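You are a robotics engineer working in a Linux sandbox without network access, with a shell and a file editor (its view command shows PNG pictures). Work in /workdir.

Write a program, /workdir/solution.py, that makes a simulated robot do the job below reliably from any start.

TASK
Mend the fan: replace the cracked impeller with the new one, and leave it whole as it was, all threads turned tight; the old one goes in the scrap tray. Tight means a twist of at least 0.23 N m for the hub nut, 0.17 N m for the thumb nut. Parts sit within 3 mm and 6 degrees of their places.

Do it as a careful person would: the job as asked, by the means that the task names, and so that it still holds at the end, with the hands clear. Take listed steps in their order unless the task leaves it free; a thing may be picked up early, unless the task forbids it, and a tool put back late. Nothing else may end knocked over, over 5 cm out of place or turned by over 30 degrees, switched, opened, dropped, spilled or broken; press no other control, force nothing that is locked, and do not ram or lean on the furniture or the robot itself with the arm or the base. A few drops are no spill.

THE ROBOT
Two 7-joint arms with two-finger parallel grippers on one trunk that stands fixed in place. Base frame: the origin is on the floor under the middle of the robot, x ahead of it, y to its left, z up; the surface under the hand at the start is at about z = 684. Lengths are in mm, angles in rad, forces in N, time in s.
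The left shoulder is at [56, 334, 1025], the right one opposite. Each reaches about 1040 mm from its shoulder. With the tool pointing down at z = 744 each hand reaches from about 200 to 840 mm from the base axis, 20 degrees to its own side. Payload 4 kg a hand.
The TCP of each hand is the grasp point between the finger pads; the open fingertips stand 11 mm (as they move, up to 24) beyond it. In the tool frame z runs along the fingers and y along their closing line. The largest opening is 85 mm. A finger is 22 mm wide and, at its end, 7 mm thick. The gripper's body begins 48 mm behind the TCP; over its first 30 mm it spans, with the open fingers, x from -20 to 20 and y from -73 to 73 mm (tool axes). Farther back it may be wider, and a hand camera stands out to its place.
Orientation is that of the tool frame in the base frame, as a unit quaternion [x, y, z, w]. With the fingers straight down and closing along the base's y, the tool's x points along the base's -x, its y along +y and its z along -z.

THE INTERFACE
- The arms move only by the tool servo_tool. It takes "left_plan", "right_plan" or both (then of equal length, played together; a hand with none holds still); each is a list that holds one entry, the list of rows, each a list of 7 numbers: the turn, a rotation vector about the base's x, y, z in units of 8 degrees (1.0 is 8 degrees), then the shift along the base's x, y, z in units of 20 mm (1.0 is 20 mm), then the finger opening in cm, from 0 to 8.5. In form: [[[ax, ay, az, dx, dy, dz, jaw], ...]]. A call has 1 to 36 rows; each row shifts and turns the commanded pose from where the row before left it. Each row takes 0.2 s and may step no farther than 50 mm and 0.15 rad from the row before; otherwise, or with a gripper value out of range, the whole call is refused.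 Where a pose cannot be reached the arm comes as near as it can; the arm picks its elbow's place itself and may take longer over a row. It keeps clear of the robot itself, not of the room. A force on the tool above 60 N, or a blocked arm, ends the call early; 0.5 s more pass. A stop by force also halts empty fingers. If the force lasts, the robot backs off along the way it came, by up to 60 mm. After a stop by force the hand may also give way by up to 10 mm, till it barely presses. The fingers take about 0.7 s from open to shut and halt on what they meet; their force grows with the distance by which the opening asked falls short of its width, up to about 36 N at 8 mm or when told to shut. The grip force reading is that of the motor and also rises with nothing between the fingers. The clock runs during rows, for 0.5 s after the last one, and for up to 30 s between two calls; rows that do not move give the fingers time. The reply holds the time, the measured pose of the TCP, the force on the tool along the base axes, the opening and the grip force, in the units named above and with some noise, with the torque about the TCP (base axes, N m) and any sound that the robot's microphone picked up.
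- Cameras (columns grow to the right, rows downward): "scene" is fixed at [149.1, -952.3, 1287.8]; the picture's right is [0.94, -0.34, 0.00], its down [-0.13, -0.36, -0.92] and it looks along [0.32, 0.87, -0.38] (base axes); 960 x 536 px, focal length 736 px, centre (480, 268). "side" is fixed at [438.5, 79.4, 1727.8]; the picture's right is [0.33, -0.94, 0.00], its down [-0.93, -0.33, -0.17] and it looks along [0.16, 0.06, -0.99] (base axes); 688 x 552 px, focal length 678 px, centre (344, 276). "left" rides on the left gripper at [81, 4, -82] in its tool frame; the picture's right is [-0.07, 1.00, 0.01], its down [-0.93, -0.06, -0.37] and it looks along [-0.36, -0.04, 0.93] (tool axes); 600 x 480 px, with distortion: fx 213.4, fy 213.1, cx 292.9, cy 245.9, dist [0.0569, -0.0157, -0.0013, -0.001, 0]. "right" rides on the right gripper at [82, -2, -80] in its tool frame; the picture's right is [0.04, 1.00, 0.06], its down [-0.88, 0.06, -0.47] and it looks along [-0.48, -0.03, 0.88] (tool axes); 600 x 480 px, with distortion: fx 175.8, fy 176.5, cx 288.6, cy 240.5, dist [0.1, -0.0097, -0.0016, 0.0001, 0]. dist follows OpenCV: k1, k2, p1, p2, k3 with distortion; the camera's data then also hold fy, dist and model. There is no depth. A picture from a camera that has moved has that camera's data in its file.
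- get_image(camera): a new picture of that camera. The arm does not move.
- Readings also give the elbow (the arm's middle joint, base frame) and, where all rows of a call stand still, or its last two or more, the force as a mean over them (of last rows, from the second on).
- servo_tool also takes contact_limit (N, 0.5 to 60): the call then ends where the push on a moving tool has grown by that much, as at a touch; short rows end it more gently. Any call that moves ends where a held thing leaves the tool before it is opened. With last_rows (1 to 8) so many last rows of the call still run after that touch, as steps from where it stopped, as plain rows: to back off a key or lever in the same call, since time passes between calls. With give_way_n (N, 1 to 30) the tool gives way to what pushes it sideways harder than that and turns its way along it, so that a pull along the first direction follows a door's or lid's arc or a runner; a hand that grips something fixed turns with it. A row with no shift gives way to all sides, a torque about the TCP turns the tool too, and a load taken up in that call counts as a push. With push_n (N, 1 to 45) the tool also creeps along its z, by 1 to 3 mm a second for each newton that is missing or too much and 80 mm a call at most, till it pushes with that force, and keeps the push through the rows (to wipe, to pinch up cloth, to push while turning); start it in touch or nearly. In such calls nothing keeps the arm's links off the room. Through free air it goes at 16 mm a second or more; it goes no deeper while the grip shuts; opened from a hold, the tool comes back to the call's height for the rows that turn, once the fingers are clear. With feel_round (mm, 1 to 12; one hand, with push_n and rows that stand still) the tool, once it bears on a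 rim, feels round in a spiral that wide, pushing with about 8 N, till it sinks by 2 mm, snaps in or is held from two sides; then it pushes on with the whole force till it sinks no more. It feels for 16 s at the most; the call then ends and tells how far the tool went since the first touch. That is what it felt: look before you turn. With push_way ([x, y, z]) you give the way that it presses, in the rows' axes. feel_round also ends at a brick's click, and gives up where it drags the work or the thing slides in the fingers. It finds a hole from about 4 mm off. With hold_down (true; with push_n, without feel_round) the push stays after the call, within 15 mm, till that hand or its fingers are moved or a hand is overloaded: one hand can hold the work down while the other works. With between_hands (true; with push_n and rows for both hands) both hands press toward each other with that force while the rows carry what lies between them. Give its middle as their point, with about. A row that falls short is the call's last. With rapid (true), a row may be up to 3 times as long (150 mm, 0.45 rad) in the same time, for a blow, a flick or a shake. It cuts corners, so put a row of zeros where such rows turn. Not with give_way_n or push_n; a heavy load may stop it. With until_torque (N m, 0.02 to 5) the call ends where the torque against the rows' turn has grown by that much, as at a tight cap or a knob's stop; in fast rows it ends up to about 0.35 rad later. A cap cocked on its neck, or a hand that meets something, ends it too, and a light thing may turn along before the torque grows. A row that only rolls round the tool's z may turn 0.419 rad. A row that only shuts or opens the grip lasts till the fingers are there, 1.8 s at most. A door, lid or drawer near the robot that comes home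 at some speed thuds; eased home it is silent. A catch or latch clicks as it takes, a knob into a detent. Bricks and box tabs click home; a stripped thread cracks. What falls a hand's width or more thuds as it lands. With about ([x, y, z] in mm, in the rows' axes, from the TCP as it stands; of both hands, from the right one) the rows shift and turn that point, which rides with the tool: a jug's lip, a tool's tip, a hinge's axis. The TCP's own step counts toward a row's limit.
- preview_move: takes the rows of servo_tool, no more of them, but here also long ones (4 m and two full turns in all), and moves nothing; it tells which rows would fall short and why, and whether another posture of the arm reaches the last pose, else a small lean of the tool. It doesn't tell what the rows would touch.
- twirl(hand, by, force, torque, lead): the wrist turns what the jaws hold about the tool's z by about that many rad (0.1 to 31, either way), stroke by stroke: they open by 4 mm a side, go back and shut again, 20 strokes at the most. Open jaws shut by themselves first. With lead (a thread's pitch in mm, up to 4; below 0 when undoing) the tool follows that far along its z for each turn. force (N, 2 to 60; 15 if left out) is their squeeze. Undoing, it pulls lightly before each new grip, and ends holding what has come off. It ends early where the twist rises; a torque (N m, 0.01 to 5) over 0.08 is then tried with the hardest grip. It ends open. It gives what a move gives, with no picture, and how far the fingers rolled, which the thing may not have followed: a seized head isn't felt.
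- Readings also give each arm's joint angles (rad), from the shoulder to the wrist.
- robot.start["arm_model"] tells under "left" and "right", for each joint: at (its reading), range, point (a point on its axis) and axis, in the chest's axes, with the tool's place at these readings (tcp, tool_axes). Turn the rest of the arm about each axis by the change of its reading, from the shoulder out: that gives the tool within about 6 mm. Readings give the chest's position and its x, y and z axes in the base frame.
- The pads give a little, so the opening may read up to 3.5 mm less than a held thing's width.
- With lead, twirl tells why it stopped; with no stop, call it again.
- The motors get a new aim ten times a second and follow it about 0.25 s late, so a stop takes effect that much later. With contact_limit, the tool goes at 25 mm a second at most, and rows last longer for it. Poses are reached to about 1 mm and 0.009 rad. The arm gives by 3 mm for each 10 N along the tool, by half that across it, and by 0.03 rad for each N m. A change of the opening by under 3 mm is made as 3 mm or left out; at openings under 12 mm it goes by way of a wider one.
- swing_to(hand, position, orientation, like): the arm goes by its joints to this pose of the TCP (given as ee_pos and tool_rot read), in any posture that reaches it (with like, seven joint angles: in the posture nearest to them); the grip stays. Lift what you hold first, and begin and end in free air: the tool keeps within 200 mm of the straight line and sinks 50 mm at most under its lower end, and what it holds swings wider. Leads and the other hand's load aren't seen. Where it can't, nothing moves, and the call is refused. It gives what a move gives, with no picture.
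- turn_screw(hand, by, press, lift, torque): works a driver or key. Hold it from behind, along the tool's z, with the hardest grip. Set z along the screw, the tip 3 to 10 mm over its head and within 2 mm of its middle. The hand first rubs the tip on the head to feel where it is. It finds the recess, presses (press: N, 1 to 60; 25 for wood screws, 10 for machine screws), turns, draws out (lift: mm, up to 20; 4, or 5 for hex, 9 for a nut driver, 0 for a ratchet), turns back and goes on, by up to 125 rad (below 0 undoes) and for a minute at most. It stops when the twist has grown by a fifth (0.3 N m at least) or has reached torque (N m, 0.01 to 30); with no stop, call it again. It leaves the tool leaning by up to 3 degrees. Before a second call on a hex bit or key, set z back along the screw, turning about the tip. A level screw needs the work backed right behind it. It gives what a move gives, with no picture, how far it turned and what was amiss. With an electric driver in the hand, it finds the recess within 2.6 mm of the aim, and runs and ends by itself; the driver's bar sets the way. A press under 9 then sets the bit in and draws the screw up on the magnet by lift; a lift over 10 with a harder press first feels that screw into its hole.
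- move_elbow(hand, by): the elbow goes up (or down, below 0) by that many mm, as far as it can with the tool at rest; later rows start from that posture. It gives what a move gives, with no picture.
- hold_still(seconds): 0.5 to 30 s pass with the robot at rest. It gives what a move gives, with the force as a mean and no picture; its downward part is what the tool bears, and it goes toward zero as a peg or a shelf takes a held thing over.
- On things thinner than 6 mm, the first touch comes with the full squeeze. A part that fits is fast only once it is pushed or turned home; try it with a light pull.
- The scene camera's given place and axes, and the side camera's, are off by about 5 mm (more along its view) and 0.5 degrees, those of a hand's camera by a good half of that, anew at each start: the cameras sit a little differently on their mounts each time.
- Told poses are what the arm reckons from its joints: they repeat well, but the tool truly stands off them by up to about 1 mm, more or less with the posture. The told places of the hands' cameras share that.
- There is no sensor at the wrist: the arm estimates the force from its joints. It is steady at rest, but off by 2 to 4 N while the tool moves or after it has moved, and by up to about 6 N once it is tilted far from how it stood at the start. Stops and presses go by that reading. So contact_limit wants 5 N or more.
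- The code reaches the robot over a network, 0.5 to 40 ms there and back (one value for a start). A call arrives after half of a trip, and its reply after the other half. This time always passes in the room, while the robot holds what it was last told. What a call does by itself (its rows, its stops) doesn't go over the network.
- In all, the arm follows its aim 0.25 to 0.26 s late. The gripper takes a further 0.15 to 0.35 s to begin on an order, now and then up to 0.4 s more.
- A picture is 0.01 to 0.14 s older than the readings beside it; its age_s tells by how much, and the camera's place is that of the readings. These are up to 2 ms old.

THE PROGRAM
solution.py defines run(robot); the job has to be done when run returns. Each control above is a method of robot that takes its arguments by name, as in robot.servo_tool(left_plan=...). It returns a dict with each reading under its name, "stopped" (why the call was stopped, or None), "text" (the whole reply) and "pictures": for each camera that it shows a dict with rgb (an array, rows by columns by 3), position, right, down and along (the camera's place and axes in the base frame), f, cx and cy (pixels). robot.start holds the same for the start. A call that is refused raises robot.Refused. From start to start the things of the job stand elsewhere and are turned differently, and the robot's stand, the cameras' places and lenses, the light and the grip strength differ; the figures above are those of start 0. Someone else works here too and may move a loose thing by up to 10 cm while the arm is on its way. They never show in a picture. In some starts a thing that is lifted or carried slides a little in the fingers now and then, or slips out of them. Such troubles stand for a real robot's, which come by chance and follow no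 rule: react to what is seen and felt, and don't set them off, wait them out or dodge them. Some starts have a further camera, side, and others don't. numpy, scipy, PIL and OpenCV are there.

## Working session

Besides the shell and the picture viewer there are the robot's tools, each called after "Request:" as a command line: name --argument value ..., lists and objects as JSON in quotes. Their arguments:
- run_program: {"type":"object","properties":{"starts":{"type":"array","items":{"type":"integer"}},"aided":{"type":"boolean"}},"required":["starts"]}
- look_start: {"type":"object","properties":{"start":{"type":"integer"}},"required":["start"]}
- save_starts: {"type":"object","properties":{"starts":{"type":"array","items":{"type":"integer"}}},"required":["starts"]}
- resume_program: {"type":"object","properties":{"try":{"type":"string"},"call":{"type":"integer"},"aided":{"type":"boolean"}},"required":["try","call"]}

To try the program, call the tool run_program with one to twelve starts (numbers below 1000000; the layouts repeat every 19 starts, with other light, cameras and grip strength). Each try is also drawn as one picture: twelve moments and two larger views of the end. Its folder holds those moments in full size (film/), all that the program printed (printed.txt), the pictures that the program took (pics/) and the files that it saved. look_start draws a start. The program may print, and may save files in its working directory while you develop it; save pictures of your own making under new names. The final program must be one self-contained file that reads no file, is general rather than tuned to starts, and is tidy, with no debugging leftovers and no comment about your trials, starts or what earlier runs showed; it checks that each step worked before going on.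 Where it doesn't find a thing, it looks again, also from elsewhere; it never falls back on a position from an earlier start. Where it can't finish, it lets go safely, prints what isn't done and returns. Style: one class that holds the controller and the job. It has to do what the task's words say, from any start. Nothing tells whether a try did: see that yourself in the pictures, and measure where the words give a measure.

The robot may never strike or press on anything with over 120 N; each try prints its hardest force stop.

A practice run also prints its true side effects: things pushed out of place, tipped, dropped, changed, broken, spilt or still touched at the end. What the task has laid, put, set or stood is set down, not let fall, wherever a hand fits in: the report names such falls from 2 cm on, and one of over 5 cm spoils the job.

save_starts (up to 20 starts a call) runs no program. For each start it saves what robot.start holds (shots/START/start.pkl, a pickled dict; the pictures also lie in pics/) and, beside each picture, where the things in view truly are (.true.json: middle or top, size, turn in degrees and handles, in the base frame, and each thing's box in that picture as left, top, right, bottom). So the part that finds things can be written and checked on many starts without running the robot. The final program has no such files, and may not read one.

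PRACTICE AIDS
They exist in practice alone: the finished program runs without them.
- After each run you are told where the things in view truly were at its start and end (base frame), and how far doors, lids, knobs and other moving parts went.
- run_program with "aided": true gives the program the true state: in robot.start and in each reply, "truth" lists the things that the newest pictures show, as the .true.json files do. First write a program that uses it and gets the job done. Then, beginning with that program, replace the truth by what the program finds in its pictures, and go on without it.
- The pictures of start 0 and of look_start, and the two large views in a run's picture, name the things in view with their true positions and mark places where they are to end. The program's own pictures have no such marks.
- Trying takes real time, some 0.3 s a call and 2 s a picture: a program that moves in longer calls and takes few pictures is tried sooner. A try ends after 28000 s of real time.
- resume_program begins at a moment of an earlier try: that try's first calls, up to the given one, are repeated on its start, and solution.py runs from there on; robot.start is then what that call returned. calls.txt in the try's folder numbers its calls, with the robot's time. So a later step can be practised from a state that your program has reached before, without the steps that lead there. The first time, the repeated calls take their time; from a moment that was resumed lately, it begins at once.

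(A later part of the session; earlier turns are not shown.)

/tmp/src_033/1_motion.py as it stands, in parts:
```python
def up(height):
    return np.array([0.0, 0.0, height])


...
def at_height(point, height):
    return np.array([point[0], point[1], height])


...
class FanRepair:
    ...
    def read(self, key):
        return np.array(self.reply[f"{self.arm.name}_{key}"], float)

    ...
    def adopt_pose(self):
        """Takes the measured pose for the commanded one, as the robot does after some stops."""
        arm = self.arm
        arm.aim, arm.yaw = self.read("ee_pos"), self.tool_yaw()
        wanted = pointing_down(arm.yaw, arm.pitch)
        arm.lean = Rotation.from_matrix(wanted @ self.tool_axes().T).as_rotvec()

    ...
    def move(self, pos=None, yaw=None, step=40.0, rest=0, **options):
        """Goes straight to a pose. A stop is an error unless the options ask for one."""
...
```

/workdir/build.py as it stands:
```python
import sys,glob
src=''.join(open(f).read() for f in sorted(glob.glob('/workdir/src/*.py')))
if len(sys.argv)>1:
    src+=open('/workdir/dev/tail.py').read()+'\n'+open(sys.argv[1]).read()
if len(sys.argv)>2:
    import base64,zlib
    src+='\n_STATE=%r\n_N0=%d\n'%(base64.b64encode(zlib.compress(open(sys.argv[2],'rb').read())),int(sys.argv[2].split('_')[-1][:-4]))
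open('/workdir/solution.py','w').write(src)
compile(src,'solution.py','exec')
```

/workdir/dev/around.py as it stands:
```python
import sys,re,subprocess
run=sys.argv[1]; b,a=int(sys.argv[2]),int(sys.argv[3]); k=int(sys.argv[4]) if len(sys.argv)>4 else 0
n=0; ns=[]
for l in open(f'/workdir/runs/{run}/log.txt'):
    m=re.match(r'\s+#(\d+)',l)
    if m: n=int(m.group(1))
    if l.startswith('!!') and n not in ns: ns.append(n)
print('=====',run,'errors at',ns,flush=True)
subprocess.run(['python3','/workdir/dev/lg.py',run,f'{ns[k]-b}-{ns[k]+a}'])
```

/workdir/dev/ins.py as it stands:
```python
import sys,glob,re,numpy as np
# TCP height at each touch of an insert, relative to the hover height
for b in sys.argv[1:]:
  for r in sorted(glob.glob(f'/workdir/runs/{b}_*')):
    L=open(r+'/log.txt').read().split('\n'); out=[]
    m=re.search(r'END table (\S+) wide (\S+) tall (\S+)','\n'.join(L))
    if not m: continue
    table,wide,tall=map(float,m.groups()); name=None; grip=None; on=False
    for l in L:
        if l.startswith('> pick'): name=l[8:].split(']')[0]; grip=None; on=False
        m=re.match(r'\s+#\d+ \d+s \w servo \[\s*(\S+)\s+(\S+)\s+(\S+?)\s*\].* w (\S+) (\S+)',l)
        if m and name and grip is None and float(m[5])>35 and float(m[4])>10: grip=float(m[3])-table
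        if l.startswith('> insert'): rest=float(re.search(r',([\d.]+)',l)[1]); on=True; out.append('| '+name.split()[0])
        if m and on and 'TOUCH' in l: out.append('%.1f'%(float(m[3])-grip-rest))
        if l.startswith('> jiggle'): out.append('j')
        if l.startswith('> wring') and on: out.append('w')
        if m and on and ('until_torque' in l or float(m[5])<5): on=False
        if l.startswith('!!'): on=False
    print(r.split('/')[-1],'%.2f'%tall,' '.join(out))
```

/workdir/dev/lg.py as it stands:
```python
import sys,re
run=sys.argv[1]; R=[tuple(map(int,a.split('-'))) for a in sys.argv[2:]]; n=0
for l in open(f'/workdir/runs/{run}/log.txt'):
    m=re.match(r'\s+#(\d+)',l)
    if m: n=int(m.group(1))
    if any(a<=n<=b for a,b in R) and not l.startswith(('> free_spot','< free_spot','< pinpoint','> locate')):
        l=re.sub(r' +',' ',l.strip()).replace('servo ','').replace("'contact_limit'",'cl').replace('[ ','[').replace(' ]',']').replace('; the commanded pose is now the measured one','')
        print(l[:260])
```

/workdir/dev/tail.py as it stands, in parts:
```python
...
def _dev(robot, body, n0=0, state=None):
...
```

Request:
run_program --starts '[113,42,114,115,117,119,121,122,123,124,125,126]' --aided true

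```text
start 113: the program ran to its end; ended at 1102 s after 584 calls; force stops 0; side effects: none; picture: runs/033_start113/film.png
truly, at the start (base frame, mm): new impeller middle [505.0, 27.0, 668.0], turned -177.0 degrees; finger guard middle [459.0, -130.0, 733.0], turned -97.0 degrees; hub nut middle [459.0, -130.0, 725.0], turned -97.0 degrees; thumb nut middle [467.0, -64.0, 726.0], turned -97.0 degrees; thumb nut middle [451.0, -197.0, 726.0], turned -97.0 degrees; front disc middle [459.0, -130.0, 739.0], turned -97.0 degrees; cracked impeller middle [460.0, -131.0, 707.0], turned -97.0 degrees; scrap tray top [345.0, -426.0, 661.0], turned -40.0 degrees; scrap tray middle [345.0, -426.0, 670.0], turned -40.0 degrees
truly, at the end (base frame, mm): new impeller middle [459.0, -131.0, 707.0], turned 162.0 degrees; finger guard middle [459.0, -130.0, 733.0], turned -97.0 degrees; hub nut middle [459.0, -130.0, 725.0], turned 140.0 degrees; thumb nut middle [467.0, -64.0, 726.0], turned 99.0 degrees; thumb nut middle [451.0, -197.0, 726.0], turned 138.0 degrees; front disc middle [459.0, -130.0, 739.0], turned -97.0 degrees; cracked impeller middle [347.0, -427.0, 672.0], turned -139.0 degrees; scrap tray top [345.0, -426.0, 661.0], turned -40.0 degrees; scrap tray middle [345.0, -426.0, 670.0], turned -40.0 degrees
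The fan is mended.

start 42: the program ran to its end; ended at 1931 s after 1044 calls; force stops 0; side effects: none; picture: runs/033_start42/film.png
truly, at the start (base frame, mm): new impeller middle [436.0, 120.0, 818.0], turned -145.0 degrees; finger guard middle [639.0, 3.0, 900.0], turned -84.0 degrees; hub nut middle [639.0, 3.0, 891.0], turned -84.0 degrees; thumb nut middle [631.0, 74.0, 891.0], turned -84.0 degrees; thumb nut middle [646.0, -68.0, 891.0], turned -84.0 degrees; front disc middle [639.0, 3.0, 908.0], turned -84.0 degrees; cracked impeller middle [640.0, 3.0, 867.0], turned -84.0 degrees; scrap tray top [684.0, -240.0, 808.0], turned -89.0 degrees; scrap tray middle [684.0, -240.0, 820.0], turned -89.0 degrees
truly, at the end (base frame, mm): new impeller middle [639.0, 3.0, 867.0], turned -135.0 degrees; finger guard middle [638.0, 4.0, 900.0], turned -84.0 degrees; hub nut middle [639.0, 3.0, 891.0], turned 137.0 degrees; thumb nut middle [631.0, 74.0, 891.0], turned 144.0 degrees; thumb nut middle [646.0, -68.0, 891.0], turned 140.0 degrees; front disc middle [639.0, 3.0, 909.0], turned -84.0 degrees; cracked impeller middle [683.0, -240.0, 822.0], turned -180.0 degrees; scrap tray top [684.0, -240.0, 808.0], turned -89.0 degrees
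Trouble when trying to fit the front disc: the front disc does not go home
Trouble when trying to fit the front disc: the front disc does not go home
Trouble when trying to fit the front disc: the front disc does not go home
Trouble when trying to fit the front disc: the front disc does not go home
Trouble when trying to fit the front disc: the front disc does not go home
Not done: fit the front disc

start 114: the program ran to its end; ended at 1296 s after 641 calls; force stops 0; side effects: none; picture: runs/033_start114/film.png
truly, at the start (base frame, mm): new impeller middle [509.0, 305.0, 695.0], turned 135.0 degrees; finger guard middle [647.0, 120.0, 760.0], turned -87.0 degrees; hub nut middle [647.0, 120.0, 752.0], turned -87.0 degrees; thumb nut middle [643.0, 183.0, 753.0], turned -87.0 degrees; thumb nut middle [650.0, 56.0, 753.0], turned -87.0 degrees; front disc middle [647.0, 120.0, 766.0], turned -87.0 degrees; cracked impeller middle [648.0, 120.0, 734.0], turned -87.0 degrees; scrap tray top [656.0, -84.0, 687.0], turned -53.0 degrees; scrap tray middle [656.0, -84.0, 697.0], turned -53.0 degrees
truly, at the end (base frame, mm): new impeller middle [646.0, 119.0, 734.0], turned 119.0 degrees; finger guard middle [646.0, 121.0, 760.0], turned -87.0 degrees; hub nut middle [647.0, 120.0, 752.0], turned -141.0 degrees; thumb nut middle [643.0, 183.0, 753.0], turned -150.0 degrees; thumb nut middle [650.0, 56.0, 753.0], turned -159.0 degrees; front disc middle [647.0, 120.0, 766.0], turned -87.0 degrees; cracked impeller middle [660.0, -81.0, 699.0], turned 176.0 degrees; scrap tray top [656.0, -84.0, 687.0], turned -53.0 degrees
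The fan is mended.

start 115: the program ran to its end; ended at 1296 s after 640 calls; force stops 0; side effects: none; picture: runs/033_start115/film.png
truly, at the start (base frame, mm): new impeller middle [369.0, -304.0, 660.0], turned -65.0 degrees; finger guard middle [518.0, 3.0, 724.0], turned -90.0 degrees; hub nut middle [518.0, 3.0, 717.0], turned -90.0 degrees; thumb nut middle [518.0, 67.0, 717.0], turned -90.0 degrees; thumb nut middle [518.0, -60.0, 717.0], turned -90.0 degrees; front disc middle [518.0, 3.0, 730.0], turned -90.0 degrees; cracked impeller middle [519.0, 3.0, 699.0], turned -90.0 degrees; scrap tray top [510.0, 270.0, 653.0], turned -107.0 degrees; scrap tray middle [510.0, 270.0, 662.0], turned -107.0 degrees; leaflet middle [811.0, 106.0, 763.0], turned -91.0 degrees
truly, at the end (base frame, mm): new impeller middle [517.0, 3.0, 699.0], turned 116.0 degrees; finger guard middle [517.0, 4.0, 724.0], turned -90.0 degrees; hub nut middle [518.0, 3.0, 717.0], turned -21.0 degrees; thumb nut middle [518.0, -60.0, 717.0], turned -19.0 degrees; front disc middle [518.0, 3.0, 730.0], turned -90.0 degrees; cracked impeller middle [511.0, 271.0, 664.0], turned -63.0 degrees; scrap tray top [510.0, 270.0, 653.0], turned -107.0 degrees; scrap tray middle [510.0, 270.0, 662.0], turned -107.0 degrees
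The fan is mended.

start 117: the program ran to its end; ended at 1196 s after 612 calls; force stops 0; side effects: none; picture: runs/033_start117/film.png
truly, at the start (base frame, mm): new impeller middle [478.0, 146.0, 865.0], turned 162.0 degrees; finger guard middle [556.0, -148.0, 944.0], turned -96.0 degrees; hub nut middle [556.0, -148.0, 934.0], turned -96.0 degrees; thumb nut middle [564.0, -78.0, 935.0], turned -96.0 degrees; thumb nut middle [549.0, -217.0, 935.0], turned -96.0 degrees; front disc middle [556.0, -148.0, 950.0], turned -96.0 degrees; cracked impeller middle [557.0, -148.0, 912.0], turned -96.0 degrees; scrap tray top [506.0, -431.0, 855.0], turned -85.0 degrees; scrap tray middle [506.0, -431.0, 867.0], turned -85.0 degrees
truly, at the end (base frame, mm): new impeller middle [556.0, -148.0, 912.0], turned 110.0 degrees; finger guard middle [556.0, -146.0, 943.0], turned -96.0 degrees; hub nut middle [556.0, -148.0, 934.0], turned 39.0 degrees; thumb nut middle [564.0, -78.0, 935.0], turned 30.0 degrees; thumb nut middle [549.0, -217.0, 935.0], turned 17.0 degrees; front disc middle [556.0, -148.0, 950.0], turned -96.0 degrees; cracked impeller middle [510.0, -432.0, 869.0], turned -129.0 degrees; scrap tray top [506.0, -431.0, 855.0], turned -85.0 degrees; scrap tray middle [506.0, -431.0, 867.0], turned -85.0 degrees
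The fan is mended.

start 119: the program ran to its end; ended at 1089 s after 567 calls; force stops 0; side effects: none; picture: runs/033_start119/film.png
truly, at the start (base frame, mm): new impeller middle [456.0, -204.0, 777.0], turned -43.0 degrees; finger guard middle [550.0, 89.0, 846.0], turned -90.0 degrees; hub nut middle [550.0, 89.0, 838.0], turned -90.0 degrees; thumb nut middle [550.0, 160.0, 838.0], turned -90.0 degrees; thumb nut middle [549.0, 17.0, 838.0], turned -90.0 degrees; front disc middle [550.0, 89.0, 852.0], turned -90.0 degrees; cracked impeller middle [551.0, 89.0, 819.0], turned -90.0 degrees; scrap tray top [516.0, 394.0, 769.0], turned 69.0 degrees; scrap tray middle [516.0, 394.0, 779.0], turned 69.0 degrees
truly, at the end (base frame, mm): new impeller middle [551.0, 90.0, 819.0], turned -39.0 degrees; finger guard middle [549.0, 90.0, 846.0], turned -90.0 degrees; hub nut middle [550.0, 89.0, 838.0], turned -166.0 degrees; thumb nut middle [549.0, 17.0, 838.0], turned -168.0 degrees; front disc middle [550.0, 89.0, 852.0], turned -90.0 degrees; cracked impeller middle [518.0, 394.0, 781.0], turned -55.0 degrees; scrap tray top [516.0, 394.0, 769.0], turned 69.0 degrees; scrap tray middle [516.0, 394.0, 779.0], turned 69.0 degrees
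The fan is mended.

start 121: the program ran to its end; ended at 1400 s after 684 calls; force stops 0; side effects: none; picture: runs/033_start121/film.png
truly, at the start (base frame, mm): new impeller middle [708.0, 284.0, 716.0], turned 82.0 degrees; finger guard middle [560.0, -67.0, 790.0], turned -92.0 degrees; hub nut middle [560.0, -67.0, 782.0], turned -92.0 degrees; thumb nut middle [562.0, -3.0, 782.0], turned -92.0 degrees; thumb nut middle [558.0, -130.0, 782.0], turned -92.0 degrees; front disc middle [560.0, -67.0, 797.0], turned -92.0 degrees; cracked impeller middle [561.0, -67.0, 761.0], turned -92.0 degrees; scrap tray top [586.0, -438.0, 708.0], turned -85.0 degrees
truly, at the end (base frame, mm): new impeller middle [561.0, -65.0, 761.0], turned -40.0 degrees; finger guard middle [560.0, -66.0, 790.0], turned -91.0 degrees; hub nut middle [560.0, -67.0, 782.0], turned 70.0 degrees; thumb nut middle [558.0, -130.0, 782.0], turned -92.0 degrees; front disc middle [560.0, -67.0, 797.0], turned -92.0 degrees; cracked impeller middle [585.0, -439.0, 720.0], turned -131.0 degrees; scrap tray top [586.0, -438.0, 708.0], turned -85.0 degrees; scrap tray middle [586.0, -438.0, 718.0], turned -85.0 degrees
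The fan is mended.

start 122: the program ran to its end; ended at 1209 s after 608 calls; force stops 0; side effects: none; picture: runs/033_start122/film.png
truly, at the start (base frame, mm): new impeller middle [632.0, -314.0, 728.0], turned -3.0 degrees; finger guard middle [571.0, -91.0, 803.0], turned -92.0 degrees; hub nut middle [571.0, -91.0, 795.0], turned -92.0 degrees; thumb nut middle [573.0, -23.0, 795.0], turned -92.0 degrees; thumb nut middle [569.0, -159.0, 795.0], turned -92.0 degrees; front disc middle [571.0, -91.0, 810.0], turned -92.0 degrees; cracked impeller middle [572.0, -91.0, 773.0], turned -92.0 degrees; scrap tray top [530.0, 151.0, 718.0], turned 23.0 degrees; scrap tray middle [530.0, 151.0, 730.0], turned 23.0 degrees
truly, at the end (base frame, mm): new impeller middle [571.0, -90.0, 773.0], turned 11.0 degrees; finger guard middle [570.0, -91.0, 803.0], turned -92.0 degrees; hub nut middle [571.0, -91.0, 795.0], turned 119.0 degrees; thumb nut middle [573.0, -23.0, 795.0], turned 98.0 degrees; thumb nut middle [569.0, -159.0, 795.0], turned 111.0 degrees; front disc middle [571.0, -91.0, 810.0], turned -92.0 degrees; cracked impeller middle [533.0, 152.0, 732.0], turned -72.0 degrees; scrap tray top [530.0, 151.0, 718.0], turned 23.0 degrees
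The fan is mended.

start 123: the program ran to its end; ended at 1371 s after 683 calls; force stops 0; side effects: none; picture: runs/033_start123/film.png
truly, at the start (base frame, mm): new impeller middle [565.0, -403.0, 799.0], turned 141.0 degrees; finger guard middle [671.0, -136.0, 881.0], turned -95.0 degrees; hub nut middle [671.0, -136.0, 871.0], turned -95.0 degrees; thumb nut middle [678.0, -65.0, 871.0], turned -95.0 degrees; thumb nut middle [665.0, -207.0, 871.0], turned -95.0 degrees; front disc middle [671.0, -136.0, 888.0], turned -95.0 degrees; cracked impeller middle [672.0, -136.0, 848.0], turned -95.0 degrees; scrap tray top [671.0, 78.0, 789.0], turned -117.0 degrees; scrap tray middle [671.0, 78.0, 801.0], turned -117.0 degrees
truly, at the end (base frame, mm): new impeller middle [671.0, -137.0, 848.0], turned 161.0 degrees; finger guard middle [671.0, -135.0, 881.0], turned -95.0 degrees; hub nut middle [671.0, -136.0, 871.0], turned -142.0 degrees; thumb nut middle [678.0, -65.0, 871.0], turned -163.0 degrees; thumb nut middle [665.0, -207.0, 871.0], turned -130.0 degrees; front disc middle [671.0, -136.0, 888.0], turned -95.0 degrees; cracked impeller middle [675.0, 81.0, 803.0], turned 3.0 degrees; scrap tray top [671.0, 78.0, 789.0], turned -117.0 degrees
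Trouble when trying to fit the guard: the guard did not go onto its seat
Trouble when trying to fit the guard: the fingers missed the guard
The fan is mended.

start 124: the program ran to its end; ended at 1409 s after 728 calls; force stops 0; side effects: none; picture: runs/033_start124/film.png
truly, at the start (base frame, mm): new impeller middle [526.0, -432.0, 665.0], turned -93.0 degrees; finger guard middle [520.0, -95.0, 726.0], turned -92.0 degrees; hub nut middle [520.0, -95.0, 719.0], turned -92.0 degrees; thumb nut middle [523.0, -33.0, 719.0], turned -92.0 degrees; thumb nut middle [518.0, -158.0, 719.0], turned -92.0 degrees; front disc middle [520.0, -95.0, 732.0], turned -92.0 degrees; cracked impeller middle [521.0, -95.0, 702.0], turned -92.0 degrees; scrap tray top [399.0, 276.0, 657.0], turned -12.0 degrees; scrap tray middle [399.0, 276.0, 666.0], turned -12.0 degrees
truly, at the end (base frame, mm): new impeller middle [521.0, -94.0, 702.0], turned -40.0 degrees; finger guard middle [520.0, -94.0, 726.0], turned -92.0 degrees; thumb nut middle [518.0, -158.0, 719.0], turned 31.0 degrees; front disc middle [520.0, -95.0, 732.0], turned -92.0 degrees; cracked impeller middle [400.0, 282.0, 668.0], turned 21.0 degrees; scrap tray top [399.0, 276.0, 657.0], turned -12.0 degrees; scrap tray middle [399.0, 276.0, 666.0], turned -12.0 degrees
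Trouble when trying to fit the front disc: the front disc did not go onto its seat
The fan is mended.

start 125: the program ran to its end; ended at 1155 s after 595 calls; force stops 0; side effects: none; picture: runs/033_start125/film.png
truly, at the start (base frame, mm): new impeller middle [456.0, -267.0, 818.0], turned -45.0 degrees; finger guard middle [572.0, 52.0, 896.0], turned -93.0 degrees; hub nut middle [572.0, 52.0, 887.0], turned -93.0 degrees; thumb nut middle [576.0, 121.0, 887.0], turned -93.0 degrees; thumb nut middle [567.0, -17.0, 887.0], turned -93.0 degrees; front disc middle [572.0, 52.0, 903.0], turned -93.0 degrees; cracked impeller middle [573.0, 52.0, 865.0], turned -93.0 degrees; scrap tray top [664.0, 237.0, 808.0], turned -16.0 degrees
truly, at the end (base frame, mm): new impeller middle [573.0, 51.0, 865.0], turned -94.0 degrees; finger guard middle [571.0, 53.0, 896.0], turned -93.0 degrees; hub nut middle [572.0, 52.0, 887.0], turned 136.0 degrees; thumb nut middle [576.0, 121.0, 887.0], turned 108.0 degrees; thumb nut middle [567.0, -17.0, 887.0], turned 137.0 degrees; front disc middle [572.0, 52.0, 903.0], turned -93.0 degrees; cracked impeller middle [664.0, 236.0, 822.0], turned -74.0 degrees; scrap tray top [664.0, 237.0, 808.0], turned -16.0 degrees
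The fan is mended.

start 126: the program ran to its end; ended at 1206 s after 627 calls; force stops 0; side effects: none; picture: runs/033_start126/film.png
truly, at the start (base frame, mm): new impeller middle [426.0, -5.0, 757.0], turned -105.0 degrees; finger guard middle [563.0, -96.0, 827.0], turned -91.0 degrees; hub nut middle [563.0, -96.0, 819.0], turned -91.0 degrees; thumb nut middle [564.0, -34.0, 819.0], turned -91.0 degrees; thumb nut middle [562.0, -158.0, 819.0], turned -91.0 degrees; front disc middle [563.0, -96.0, 833.0], turned -91.0 degrees; cracked impeller middle [564.0, -96.0, 799.0], turned -91.0 degrees; scrap tray top [588.0, -281.0, 748.0], turned -126.0 degrees; scrap tray middle [588.0, -281.0, 759.0], turned -126.0 degrees
truly, at the end (base frame, mm): new impeller middle [564.0, -96.0, 799.0], turned -144.0 degrees; finger guard middle [564.0, -97.0, 827.0], turned -91.0 degrees; hub nut middle [563.0, -96.0, 819.0], turned 21.0 degrees; thumb nut middle [564.0, -34.0, 819.0], turned 20.0 degrees; thumb nut middle [562.0, -158.0, 819.0], turned 19.0 degrees; front disc middle [563.0, -96.0, 833.0], turned -91.0 degrees; cracked impeller middle [588.0, -280.0, 761.0], turned -112.0 degrees; scrap tray top [589.0, -281.0, 748.0], turned -126.0 degrees; scrap tray middle [589.0, -281.0, 759.0], turned -126.0 degrees
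Trouble when trying to fit the guard: the fingers missed the guard
The fan is mended.
```

```bash
cd /workdir; python3 dev/around.py 033_start42 36 1 0 | sed 's/Mz.*j5 [-0-9.]*//' | cut -c1-150; for r in 022_start42 021_start42; do echo $r; grep -A14 "> press_home" runs/$r/log.txt | grep "limit.: \(28\|50\)" | cut -c1-170; done; python3 dev/ins.py 033
```

```text
===== 033_start42 errors at [663, 756, 846, 941, 1036]
#627 1320s l [635. 223.1 924.1] yaw 169.8 F [0.1 2.4 0.] 
#628 1323s l [635.4 223.8 903.] yaw 169.8 F [0.7 2.2 0.8]  {cl: 6.0}
#629 1324s l [635.4 223.7 903.2] yaw 169.8 F [0.4 1.9 1.1] 
#630 1326s l [635.1 224. 915.3] yaw 169.8 F [0. 1.6 -0.4]  {cl: 12}
HELD front disc [-0.4 -0.9 -0.1] tilt 0
> insert [2.630,864.492] #630
#631 1327s l [635.1 223.6 968.2] yaw 169.8 F [-0.3 1.8 -0.9] 
HELD front disc [-0.4 -0.5 -0.] tilt 0
#632 1328s l [635. 223.3 969.] yaw 150.7 F [-1. 1.3 -1.8] 
HELD front disc [-0.3 -0.1 0.2] tilt 0
#633 1330s l [625.1 11.9 1035.2] yaw 150.9 F [-0.7 1.5 -0.2] 
HELD front disc [-0.4 -0.8 -0.] tilt 0
#634 1332s l [638. 4.9 1005.6] yaw 150.9 F [-2.3 1.1 -1.7] 
HELD front disc [-0.3 -0.8 0.6] tilt 0
#635 1336s l [637.1 4.2 978.7] yaw 150.9 F [-0.6 0.6 -1.]  {cl: 6.0}
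HELD front disc [-0.4 -0.1 0.5] tilt 0
#636 1336s l [637.1 4.3 978.5] yaw 150.9 F [-0.6 0.7 -1.] 
HELD front disc [-0.4 -0.2 -0.3] tilt 0
#637 1337s l [638.2 3.9 977.5] yaw 150.3 F [0. 0.4 -1.1] 
HELD front disc [-0.5 -0.7 0.7] tilt 0
#638 1338s l [637.9 4.1 978.5] yaw 150.7 F [-0.6 1.2 -0.6] 
HELD front disc [-0.2 -0.9 -0.3] tilt 0
#639 1341s l [638.4 3.9 961.8] yaw 150.8 F [0. 1.1 0.7]  {cl: 6.0} TOUCH
HELD front disc [-0.7 -0.8 0.4] tilt 0
#640 1342s l [638.4 3.8 961.6] yaw 150.8 F [0.8 1.9 1.6]  {cl: 6.0} TOUCH
HELD front disc [-0.7 -0.7 0.6] tilt 0
#641 1344s l [638.4 3.8 961.9] yaw 150.7 F [-0.4 1.9 0.6] 
#642 1345s l [637.6 4.4 981.9] yaw 150.8 F [-0.3 2.8 0.5] 
> press_home [front disc] #642
> feel_height [[638. 3.9 954.],16] #642
#643 1346s l [637.3 4.2 993.7] yaw 150.7 F [-0.9 2.1 0.7] 
#644 1347s l [637.3 4.1 994.] yaw 150.7 F [-0.9 2.3 0.6] 
#645 1348s l [638.4 3.7 994.1] yaw 150.8 F [-0.6 2.6 0.5] 
#646 1350s l [638. 4.2 979.2] yaw 150.7 F [0. 1.9 0.5]  {cl: 6.0} TOUCH
#647 1352s l [637.9 4.2 979.2] yaw 150.7 F [-0.1 1.5 0.8]  {cl: 6.0} TOUCH
#648 1353s l [637.7 3.7 991.2] yaw 150.7 F [-0.1 0.9 0.] 
< feel_height 955.237
#649 1357s l [638.1 3.7 979.2] yaw 150.9 F [-1.2 1.4 2.6]  {cl: 28} TOUCH
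#650 1360s l [637.3 3.5 979.5] yaw 150.6 F [-1.8 0.7 2.3]  {cl: 28} TOUCH
#651 1361s l [638.3 3.9 992.6] yaw 150.6 F [-0.1 0.1 0.] 
> feel_height [[638. 3.9 954.],16] #651
#652 1362s l [638.3 4. 992.5] yaw 150.6 F [-0.1 0.1 0.] 
#653 1362s l [638.3 4.1 992.6] yaw 150.6 F [-0.2 0.2 0.] 
#654 1365s l [637.7 4.5 979.4] yaw 150.6 F [-0.3 0.7 1.3]  {cl: 6.0} TOUCH
#655 1366s l [638.5 4. 979.] yaw 150.6 F [-0.8 0.8 1.5]  {cl: 6.0} TOUCH
#656 1367s l [637.6 3.8 991.5] yaw 150.7 F [-2. 2.1 0.3] 
< feel_height 955.037
#657 1372s l [637.6 4.1 978.8] yaw 150.8 F [-3.4 2.5 36.8]  {cl: 50}
#658 1373s l [638. 3.6 993.2] yaw 150.6 F [-0.3 0.9 1.4] 
> feel_height [[638. 3.9 954.],16] #658
#659 1374s l [638. 3.5 993.1] yaw 150.6 F [-0.3 1. 1.5] 
#660 1375s l [638. 3.5 993.2] yaw 150.6 F [-0.4 0.9 1.5] 
#661 1377s l [638.3 4.3 979.] yaw 150.6 F [-0.9 1.9 2.6]  {cl: 6.0} TOUCH
#662 1379s l [638.1 4.3 979.] yaw 150.6 F [-1.1 2. 2.6]  {cl: 6.0} TOUCH
#663 1379s l [638.2 4.1 990.4] yaw 150.7 F [-0.5 2.1 0.4] 
< feel_height 955.037
!! press_home RuntimeError('the front disc does not go home')
!! put_on RuntimeError('the front disc does not go home')
> recover [] #663
#664 1380s l [637.9 4.1 991.1] yaw 150.6 F [-0.1 2. 0.6] 
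022_start42
021_start42
033_start113 0.94 | new 19.7 18.3 18.3 w 9.6 9.6 w 0.2 0.2 | hub -0.7 -0.7 | guard 0.3 0.0 | thumb 4.5 4.3 j -0.8 -0.8 | thumb -1.0 -1.0 | front 4.4 -2.8 -2.8
033_start114 0.95 | new -0.1 -0.1 | hub -0.3 -0.3 | guard 0.1 0.2 | thumb -0.3 -0.3 | thumb 3.9 3.5 j -0.4 -0.4 | front
033_start115 0.94 | new 14.1 13.9 w 0.1 0.1 | hub 0.2 0.2 | guard 0.1 0.1 | thumb -0.0 -0.0 | thumb 0.2 0.2 | front -2.7
033_start117 1.15 | new 21.5 21.5 w 2.3 2.3 w | hub -1.7 -1.7 | guard 0.1 0.4 | thumb -1.5 -1.5 | thumb | front 6.1
033_start119 1.01 | new 0.4 0.4 | hub -1.8 -1.8 | guard 0.9 1.0 | thumb -1.5 -1.5 | thumb -1.4 -1.4 | front -3.0
033_start121 1.08 | new 0.0 0.0 | hub 1.3 0.4 | guard 0.2 0.2 | thumb 0.3 0.3 | thumb 0.3 0.3 | front
033_start122 1.11 | new -0.0 -0.0 | hub -0.4 -0.4 | guard 0.2 0.2 | thumb -0.4 -0.4 | thumb -0.2 -0.2 | front 5.7 5.1 j -2.8
033_start123 1.20 | new 25.8 25.8 w 12.6 12.6 w 0.1 0.1 | hub -1.5 -1.5 | guard 18.0 18.0 j 18.2 18.2 j 18.1 18.1 j 18.1 18.1 j 18.0 18.1 j 17.4 17.5 j 5.1 5.0 j | guard 0.0 0.0 | thumb -1.1 -1.1 | thumb -1.5 -1.5 | front
033_start124 0.90 | new -0.1 -0.1 | hub -0.0 -0.0 | guard 0.3 0.3 | thumb -0.2 -0.2 | thumb -0.0 -0.1 | front 7.3 7.1 j 6.9 5.7 5.6 j 5.5 6.2 j 6.1 6.5 j 6.8 7.1 j 7.5 7.3 j 5.4 5.4 j | front -2.8
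033_start125 1.15 | new -0.0 -0.0 | hub -2.0 -2.0 | guard -0.0 -0.0 | thumb -1.8 | thumb -2.0 -2.0 | front
033_start126 1.03 | new 22.6 22.1 w 15.8 15.8 w 10.5 10.5 w 4.2 4.2 w | hub -1.6 -1.6 | guard -0.0 -0.0 | thumb -1.8 -1.8 | thumb -2.0 -2.0 | front -2.8
033_start42 1.21 | new -0.2 -0.2 | hub -1.2 -1.3 | guard 0.4 0.4 | thumb -0.8 -0.9 | thumb -1.2 -1.2 | front -2.9 -3.1 | front | front -2.7 | front -2.7 -2.6 | front -2.7 -2.4
```

```bash
cd /workdir; for r in 022_start42 021_start42 016_start42; do echo $r; sed -n '/> press_home/,$p' runs/$r/log.txt | grep -B1 "snap" | grep -v HEARD | cut -c1-190; done; echo; grep -h "heard: snap" runs/033_*/log.txt | sed 's/.*F /F /; s/Mz.*j5 [-0-9.]*//' | cut -c1-90; cat > dev/x_t.py <<'EOF'
def run(robot):
    def body(J):
        J.adopt_pose(); J.arm.jaw = 0.0
        z = J.arm.aim[2]
        for d in (25, 8, 8, 8, 8, 8):
            if J.move(J.arm.aim - up(d), step=2.0, contact_limit=50) or J.read("ft_force")[2] > 48: break
        J.move(at_height(J.arm.aim, z), step=10.0)
    _dev(robot, body, 656, _STATE)
EOF
python3 build.py dev/x_t.py runs/033_start42/state_642.pkl
```

```text
022_start42
021_start42
016_start42

F [-0.7 -2.2  4.2]  {'contact_limit': 50} heard: snap|TOUCH
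F [-15.5   5.4  43.1]  {'contact_limit': 50} heard: snap
F [-0.4 -0.5  2.2]  {'contact_limit': 28} heard: snap|TOUCH
F [-3.8 -6.4 45.4]  {'contact_limit': 50} heard: snap
F [-11.8   4.3  43.3]  {'contact_limit': 50} heard: snap
F [-9.  -7.  39.9]  {'contact_limit': 50} heard: snap
F [-0.6  0.9  2.2]  {'contact_limit': 28} heard: snap|TOUCH
F [ 0.2  0.2 -0.5]  {'contact_limit': 6.0} heard: snap|TOUCH
F [-0.7 -2.4  5.7]  {'contact_limit': 50} heard: snap|TOUCH
F [-9.6  2.9 36.8]  {'contact_limit': 50} heard: snap
F [-1.4 -2.8  3.3]  {'contact_limit': 50} heard: snap|TOUCH
```

Request:
resume_program --try "033_start42" --call 656 --aided true

```text
start 42: the program ran to its end; ended at 1377 s after 6 calls; force stops 0; side effects: the hand isn't clear of fan disc; picture: runs/034_start42/film.png
truly, at the start (base frame, mm): new impeller middle [436.0, 120.0, 818.0], turned -145.0 degrees; finger guard middle [639.0, 3.0, 900.0], turned -84.0 degrees; hub nut middle [639.0, 3.0, 891.0], turned -84.0 degrees; thumb nut middle [631.0, 74.0, 891.0], turned -84.0 degrees; thumb nut middle [646.0, -68.0, 891.0], turned -84.0 degrees; front disc middle [639.0, 3.0, 908.0], turned -84.0 degrees; cracked impeller middle [640.0, 3.0, 867.0], turned -84.0 degrees; scrap tray top [684.0, -240.0, 808.0], turned -89.0 degrees; scrap tray middle [684.0, -240.0, 820.0], turned -89.0 degrees
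truly, at the end (base frame, mm): new impeller middle [639.0, 3.0, 867.0], turned -135.0 degrees; finger guard middle [638.0, 4.0, 900.0], turned -84.0 degrees; hub nut middle [639.0, 3.0, 891.0], turned 137.0 degrees; thumb nut middle [631.0, 74.0, 891.0], turned 144.0 degrees; thumb nut middle [646.0, -68.0, 891.0], turned 140.0 degrees; front disc middle [639.0, 3.0, 908.0], turned -84.0 degrees; cracked impeller middle [683.0, -240.0, 822.0], turned -180.0 degrees; scrap tray top [684.0, -240.0, 808.0], turned -89.0 degrees; leaflet middle [911.0, 35.0, 953.0], turned -89.0 degrees; scrap tray middle [684.0, -240.0, 820.0], turned -89.0 degrees
```

```bash
cd /workdir; cut -c1-190 runs/034_start42/log.txt; f() { sed 's/  */ /g; s/servo //; s/Mz [-0-9.]* //; s/j7.*j5 [-0-9.]*//; s/.contact_limit.: //' | cut -c1-110; }; grep -B14 -A200 "> insert" runs/033_start123/log.txt | sed -n '/CMP guard/,/> recover/p' | grep -v "TOUCH" | grep "HELD\|CMP\|jiggle" | uniq | f | head -50 | awk 'NR<8 || NR%3==0'
```

```text
      #657 1370s l servo [637.9   4.3 979. ] yaw 150.8 F [-0.5  1.4 18.7] Mz -0.03 w 0.0 72.0 j7 -0.227 j5 0.827 {'contact_limit': 50} 
      #658 1372s l servo [637.8   4.3 979. ] yaw 150.8 F [-1.2  2.2 29. ] Mz -0.03 w 0.0 71.2 j7 -0.232 j5 0.824 {'contact_limit': 50} 
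      #659 1373s l servo [637.6   4.6 978.6] yaw 150.8 F [-2.9  3.7 37.3] Mz -0.09 w 0.0 71.8 j7 -0.236 j5 0.822 {'contact_limit': 50} 
      #660 1374s l servo [637.6   4.6 977.8] yaw 150.8 F [-2.3  5.1 46.6] Mz -0.13 w 0.0 71.2 j7 -0.241 j5 0.82 {'contact_limit': 50} heard: snap
  HEARD {'stopped': None, 'time_s': 1374.4, 'heard': 'snap'}  snap
      #661 1376s l servo [637.7   4.6 978.1] yaw 150.8 F [-3.5  2.6  4.7] Mz -0.16 w 0.0 57.6 j7 -0.243 j5 0.806 {'contact_limit': 50} stopped in row 4 (left hand): the arm was blocked; the 
      #662 1377s l servo [639.5   4.4 990.1] yaw 150.8 F [0.  0.7 1.5] Mz -0.22 w 0.0 57.5 j7 -0.182 j5 0.803  
END table 803.0370621035954 wide 1.0744203801808971 tall 1.2070343725019985 fan [638.    3.9 803. ] trim [[-3.17, 0.12, 3.16, 0.28, 0.76, 0.24], [-6.22, 1.44, 0.0, 0.0, 0.0, 0.0]]
 CMP guard [ 371.1 -222.4 783.9] err [ 0.1 0.6 -0.1] yaw -94.5 -94.0 tilt 0
 HELD guard [0.4 0.7 0.9] tilt 0
 HELD guard [-0.2 -0.2 0.1] tilt 0
 HELD guard [0.1 0.2 0.9] tilt 0
 HELD guard [-0.6 0.4 0.7] tilt 0
 HELD guard [0.1 0.1 0.7] tilt 0
 HELD guard [0.1 0.1 1.4] tilt 0
 HELD guard [-0.3 0.2 0.7] tilt 0
> jiggle [[ 671.2 -136.4 938. ],0] #423
 HELD guard [0.1 0.3 0.5] tilt 0
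 HELD guard [-0.4 0.6 0.6] tilt 0
 HELD guard [-0.3 0.8 1.6] tilt 0
 HELD guard [0.2 0.1 0.6] tilt 1
 HELD guard [-0.7 -0. 0.7] tilt 0
> jiggle [[ 671.2 -136.4 938. ],4] #439
 HELD guard [ 0.1 0.6 -1.8] tilt 1
 HELD guard [ -1.9 0.2 -10. ] tilt 8
 HELD guard [-2.2 -0.8 -9.4] tilt 8
 CMP guard [ 541.5 -353.2 783.9] err [-0.5 -0.2 -0.1] yaw -123.2 -123.0 tilt 0
 HELD guard [ 0.7 0.5 -0.4] tilt 1
 HELD guard [ 0.4 0.3 -0. ] tilt 0
```

```bash
cd /workdir; f() { sed 's/  */ /g; s/servo //; s/ w [0-9.]* [0-9.]*//; s/j7.*j5 [-0-9.]*//; s/.contact_limit.: //' | cut -c1-120; }; grep "CMP thumb\|^END\|> insert" runs/033_start123/log.txt | f; python3 dev/lg.py 033_start123 410-451 | grep -v HELD | f
```

```text
 CMP thumb nut [ 664.5 -207.4 862.5] err [-0.5 -0.4 -0.5] yaw 0.0 -95.0 tilt 0
 CMP thumb nut [677.5 -65.4 862.5] err [-0.5 -0.4 -0.5] yaw 0.0 -95.0 tilt 0
> insert [3.370,833.250] #311
> insert [3.448,869.126] #345
> insert [3.469,858.327] #413
> insert [3.579,858.327] #489
 CMP thumb nut [ 664. -324.9 783.9] err [-1. 0.1 -0.1] yaw 143.9 117.0 tilt 0
> insert [3.342,870.326] #513
 CMP thumb nut [ 504. -227.6 783.9] err [-1. 0.4 -0.1] yaw 87.3 49.0 tilt 0
> insert [3.546,870.326] #576
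> insert [3.444,845.049] #658
END table 783.9370621035954 wide 1.0844800464461903 tall 1.199840127897682 fan [ 671. -136.4 783.9] trim [[-3.08, 1.19, 
#410 833s r [370.9 -222.2 856.5] yaw -160.5 F [0.2 0. -0.3] Mz 0.1 
#411 836s r [371.5 -222.8 839.2] yaw -160.5 F [-0.6 0.8 -0.4] Mz 0.13  {cl: 6.0}
#412 837s r [371.4 -222.8 839.4] yaw -160.5 F [-0.6 0.6 0.5] Mz 0.11 
#413 838s r [370.8 -222.6 851.6] yaw -160.5 F [-0.2 -0.2 -0.5] Mz -0.06  {cl: 12}
> insert [3.469,858.327] #413
#414 839s r [371.4 -222.7 851.4] yaw -161.2 F [0.2 0.5 -2.] Mz 0.02 
#415 843s r [671.1 -137.1 947.6] yaw -161.1 F [0.1 -0.2 0.2] Mz 0.21 
#416 844s r [670.8 -137.3 947.8] yaw -161.1 F [0.4 -0.5 -0.1] Mz 0.17 
#417 845s r [671.1 -137. 937.8] yaw -161.1 F [0.8 -0.6 0.3] Mz 0.18  {cl: 6.0}
#418 846s r [671.1 -137. 938.1] yaw -161.1 F [0.9 -0.7 0.4] Mz 0.17 
#419 847s r [671.1 -137. 938.1] yaw -161.1 F [0.8 -0.6 0.2] Mz 0.17 
#420 848s r [671.4 -136.1 938.1] yaw -161.1 F [0.7 -1. 0.5] Mz 0.15 
#421 850s r [671.5 -136.1 931.8] yaw -161.1 F [0.1 0.2 -0.3] Mz 0.17  {cl: 6.0} TOUCH
#422 851s r [671.8 -136. 931.8] yaw -161.1 F [0.1 -0.5 -0.8] Mz 0.11  {cl: 6.0} TOUCH
#423 852s r [671.9 -136. 931.8] yaw -161.1 F [0.2 -0.4 -1.] Mz 0.1 
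> jiggle [[671.2 -136.4 938.],0] #423
#424 859s r [671.9 -136.6 931.8] yaw -161.5 F [-1.1 0.3 1.8] Mz 0.15 
#425 860s r [671.9 -136.5 932.] yaw -161.4 F [-0.3 0.7 -1.] Mz 0.22  {cl: 6.0} TOUCH
#426 862s r [672.1 -136.2 932.] yaw -161.4 F [-0.4 0.9 0.1] Mz 0.19  {cl: 6.0} TOUCH
#427 862s r [672.1 -136.2 932.] yaw -161.4 F [-0.1 0.8 -0.9] Mz 0.19 
> jiggle [[671.2 -136.4 938.],1] #427
#428 869s r [670.8 -135.2 931.9] yaw -161.1 F [-0.9 -1.1 4.1] Mz 0.18 
#429 870s r [670.6 -135.5 931.9] yaw -161.0 F [-0.5 -1.2 0.3] Mz 0.18  {cl: 6.0} TOUCH
#430 872s r [670.7 -135.5 931.9] yaw -161.1 F [-0.4 -1.2 0.6] Mz 0.25  {cl: 6.0} TOUCH
#431 873s r [670.7 -135.5 931.9] yaw -161.0 F [-0.4 -1.1 0.6] Mz 0.24 
> jiggle [[671.2 -136.4 938.],2] #431
#432 879s r [670.5 -137.7 931.9] yaw -161.5 F [-0.2 1.8 3.2] Mz -0.16 
#433 881s r [670.9 -138.2 931.9] yaw -161.1 F [0. 0.5 -0.5] Mz 0.05  {cl: 6.0} TOUCH
#434 882s r [671. -138. 931.9] yaw -161.0 F [0.2 0.3 -0.9] Mz -0.05  {cl: 6.0} TOUCH
#435 883s r [671. -138. 931.9] yaw -161.0 F [0.3 0.6 -1.2] Mz -0.04 
> jiggle [[671.2 -136.4 938.],3] #435
#436 890s r [673.2 -135.8 931.8] yaw -161.1 F [0.1 -0.4 2.6] Mz 0.02 
#437 891s r [672.9 -135.9 931.8] yaw -160.9 F [0.8 0.4 -0.9] Mz 0.04  {cl: 6.0} TOUCH
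#438 892s r [672.6 -135.7 931.9] yaw -160.9 F [-0.5 1.2 -1.1] Mz 0.14  {cl: 6.0} TOUCH
#439 893s r [672.8 -135.7 931.9] yaw -160.9 F [-0.7 0.7 -1.3] Mz 0.12 
> jiggle [[671.2 -136.4 938.],4] #439
#440 900s r [668.1 -136.2 931.1] yaw -160.8 F [-0.9 0.6 3.9] Mz 0.24 
#441 901s r [667.7 -136.3 931.2] yaw -160.8 F [-1.8 0.2 1.3] Mz 0.21  {cl: 6.0} TOUCH
#442 903s r [668.1 -136.5 931.3] yaw -160.7 F [-3. -0.5 2.] Mz 0.27  {cl: 6.0} TOUCH
#443 904s r [668.6 -135.8 932.] yaw -161.1 F [-2.4 0.8 3.5] Mz 0.25 
> jiggle [[671.2 -136.4 938.],5] #443
#444 910s r [670.1 -136.1 928.5] yaw -161.2 F [-6.5 0.8 -0.4] Mz 0.07 
#445 912s r [669.5 -134.2 918.9] yaw -161.5 F [-0.3 -1.3 -0.4] Mz 0.07  {cl: 6.0} TOUCH
#446 914s r [669.4 -134.4 918.8] yaw -161.5 F [-1. -2.3 -0.3] Mz 0.05  {cl: 6.0} TOUCH
#447 914s r [669.4 -134.1 918.9] yaw -161.5 F [-1. -2.4 -0.6] Mz 0.04 
> jiggle [[671.2 -136.4 938.],6] #447
#448 921s r [669.3 -135.1 918.3] yaw -161.5 F [-5.1 -2.9 2.4] Mz 0.16 
!! insert RuntimeError('the guard did not go onto its seat')
!! put_on RuntimeError('the guard did not go onto its seat')
> recover [] #448
#449 922s r [669.3 -135. 918.3] yaw -161.5 F [-5.3 -2.9 2.9] Mz 0.18 
#450 924s r [670.4 -132. 936.7] yaw -161.5 F [0.7 0.4 -1.] Mz 0.12  {cl: 12}
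> set_down [[536. -356. 783.9]] #450
#451 925s r [670.2 -132. 946.9] yaw -161.5 F [0. -0.4 -1.1] Mz -0.07 
```

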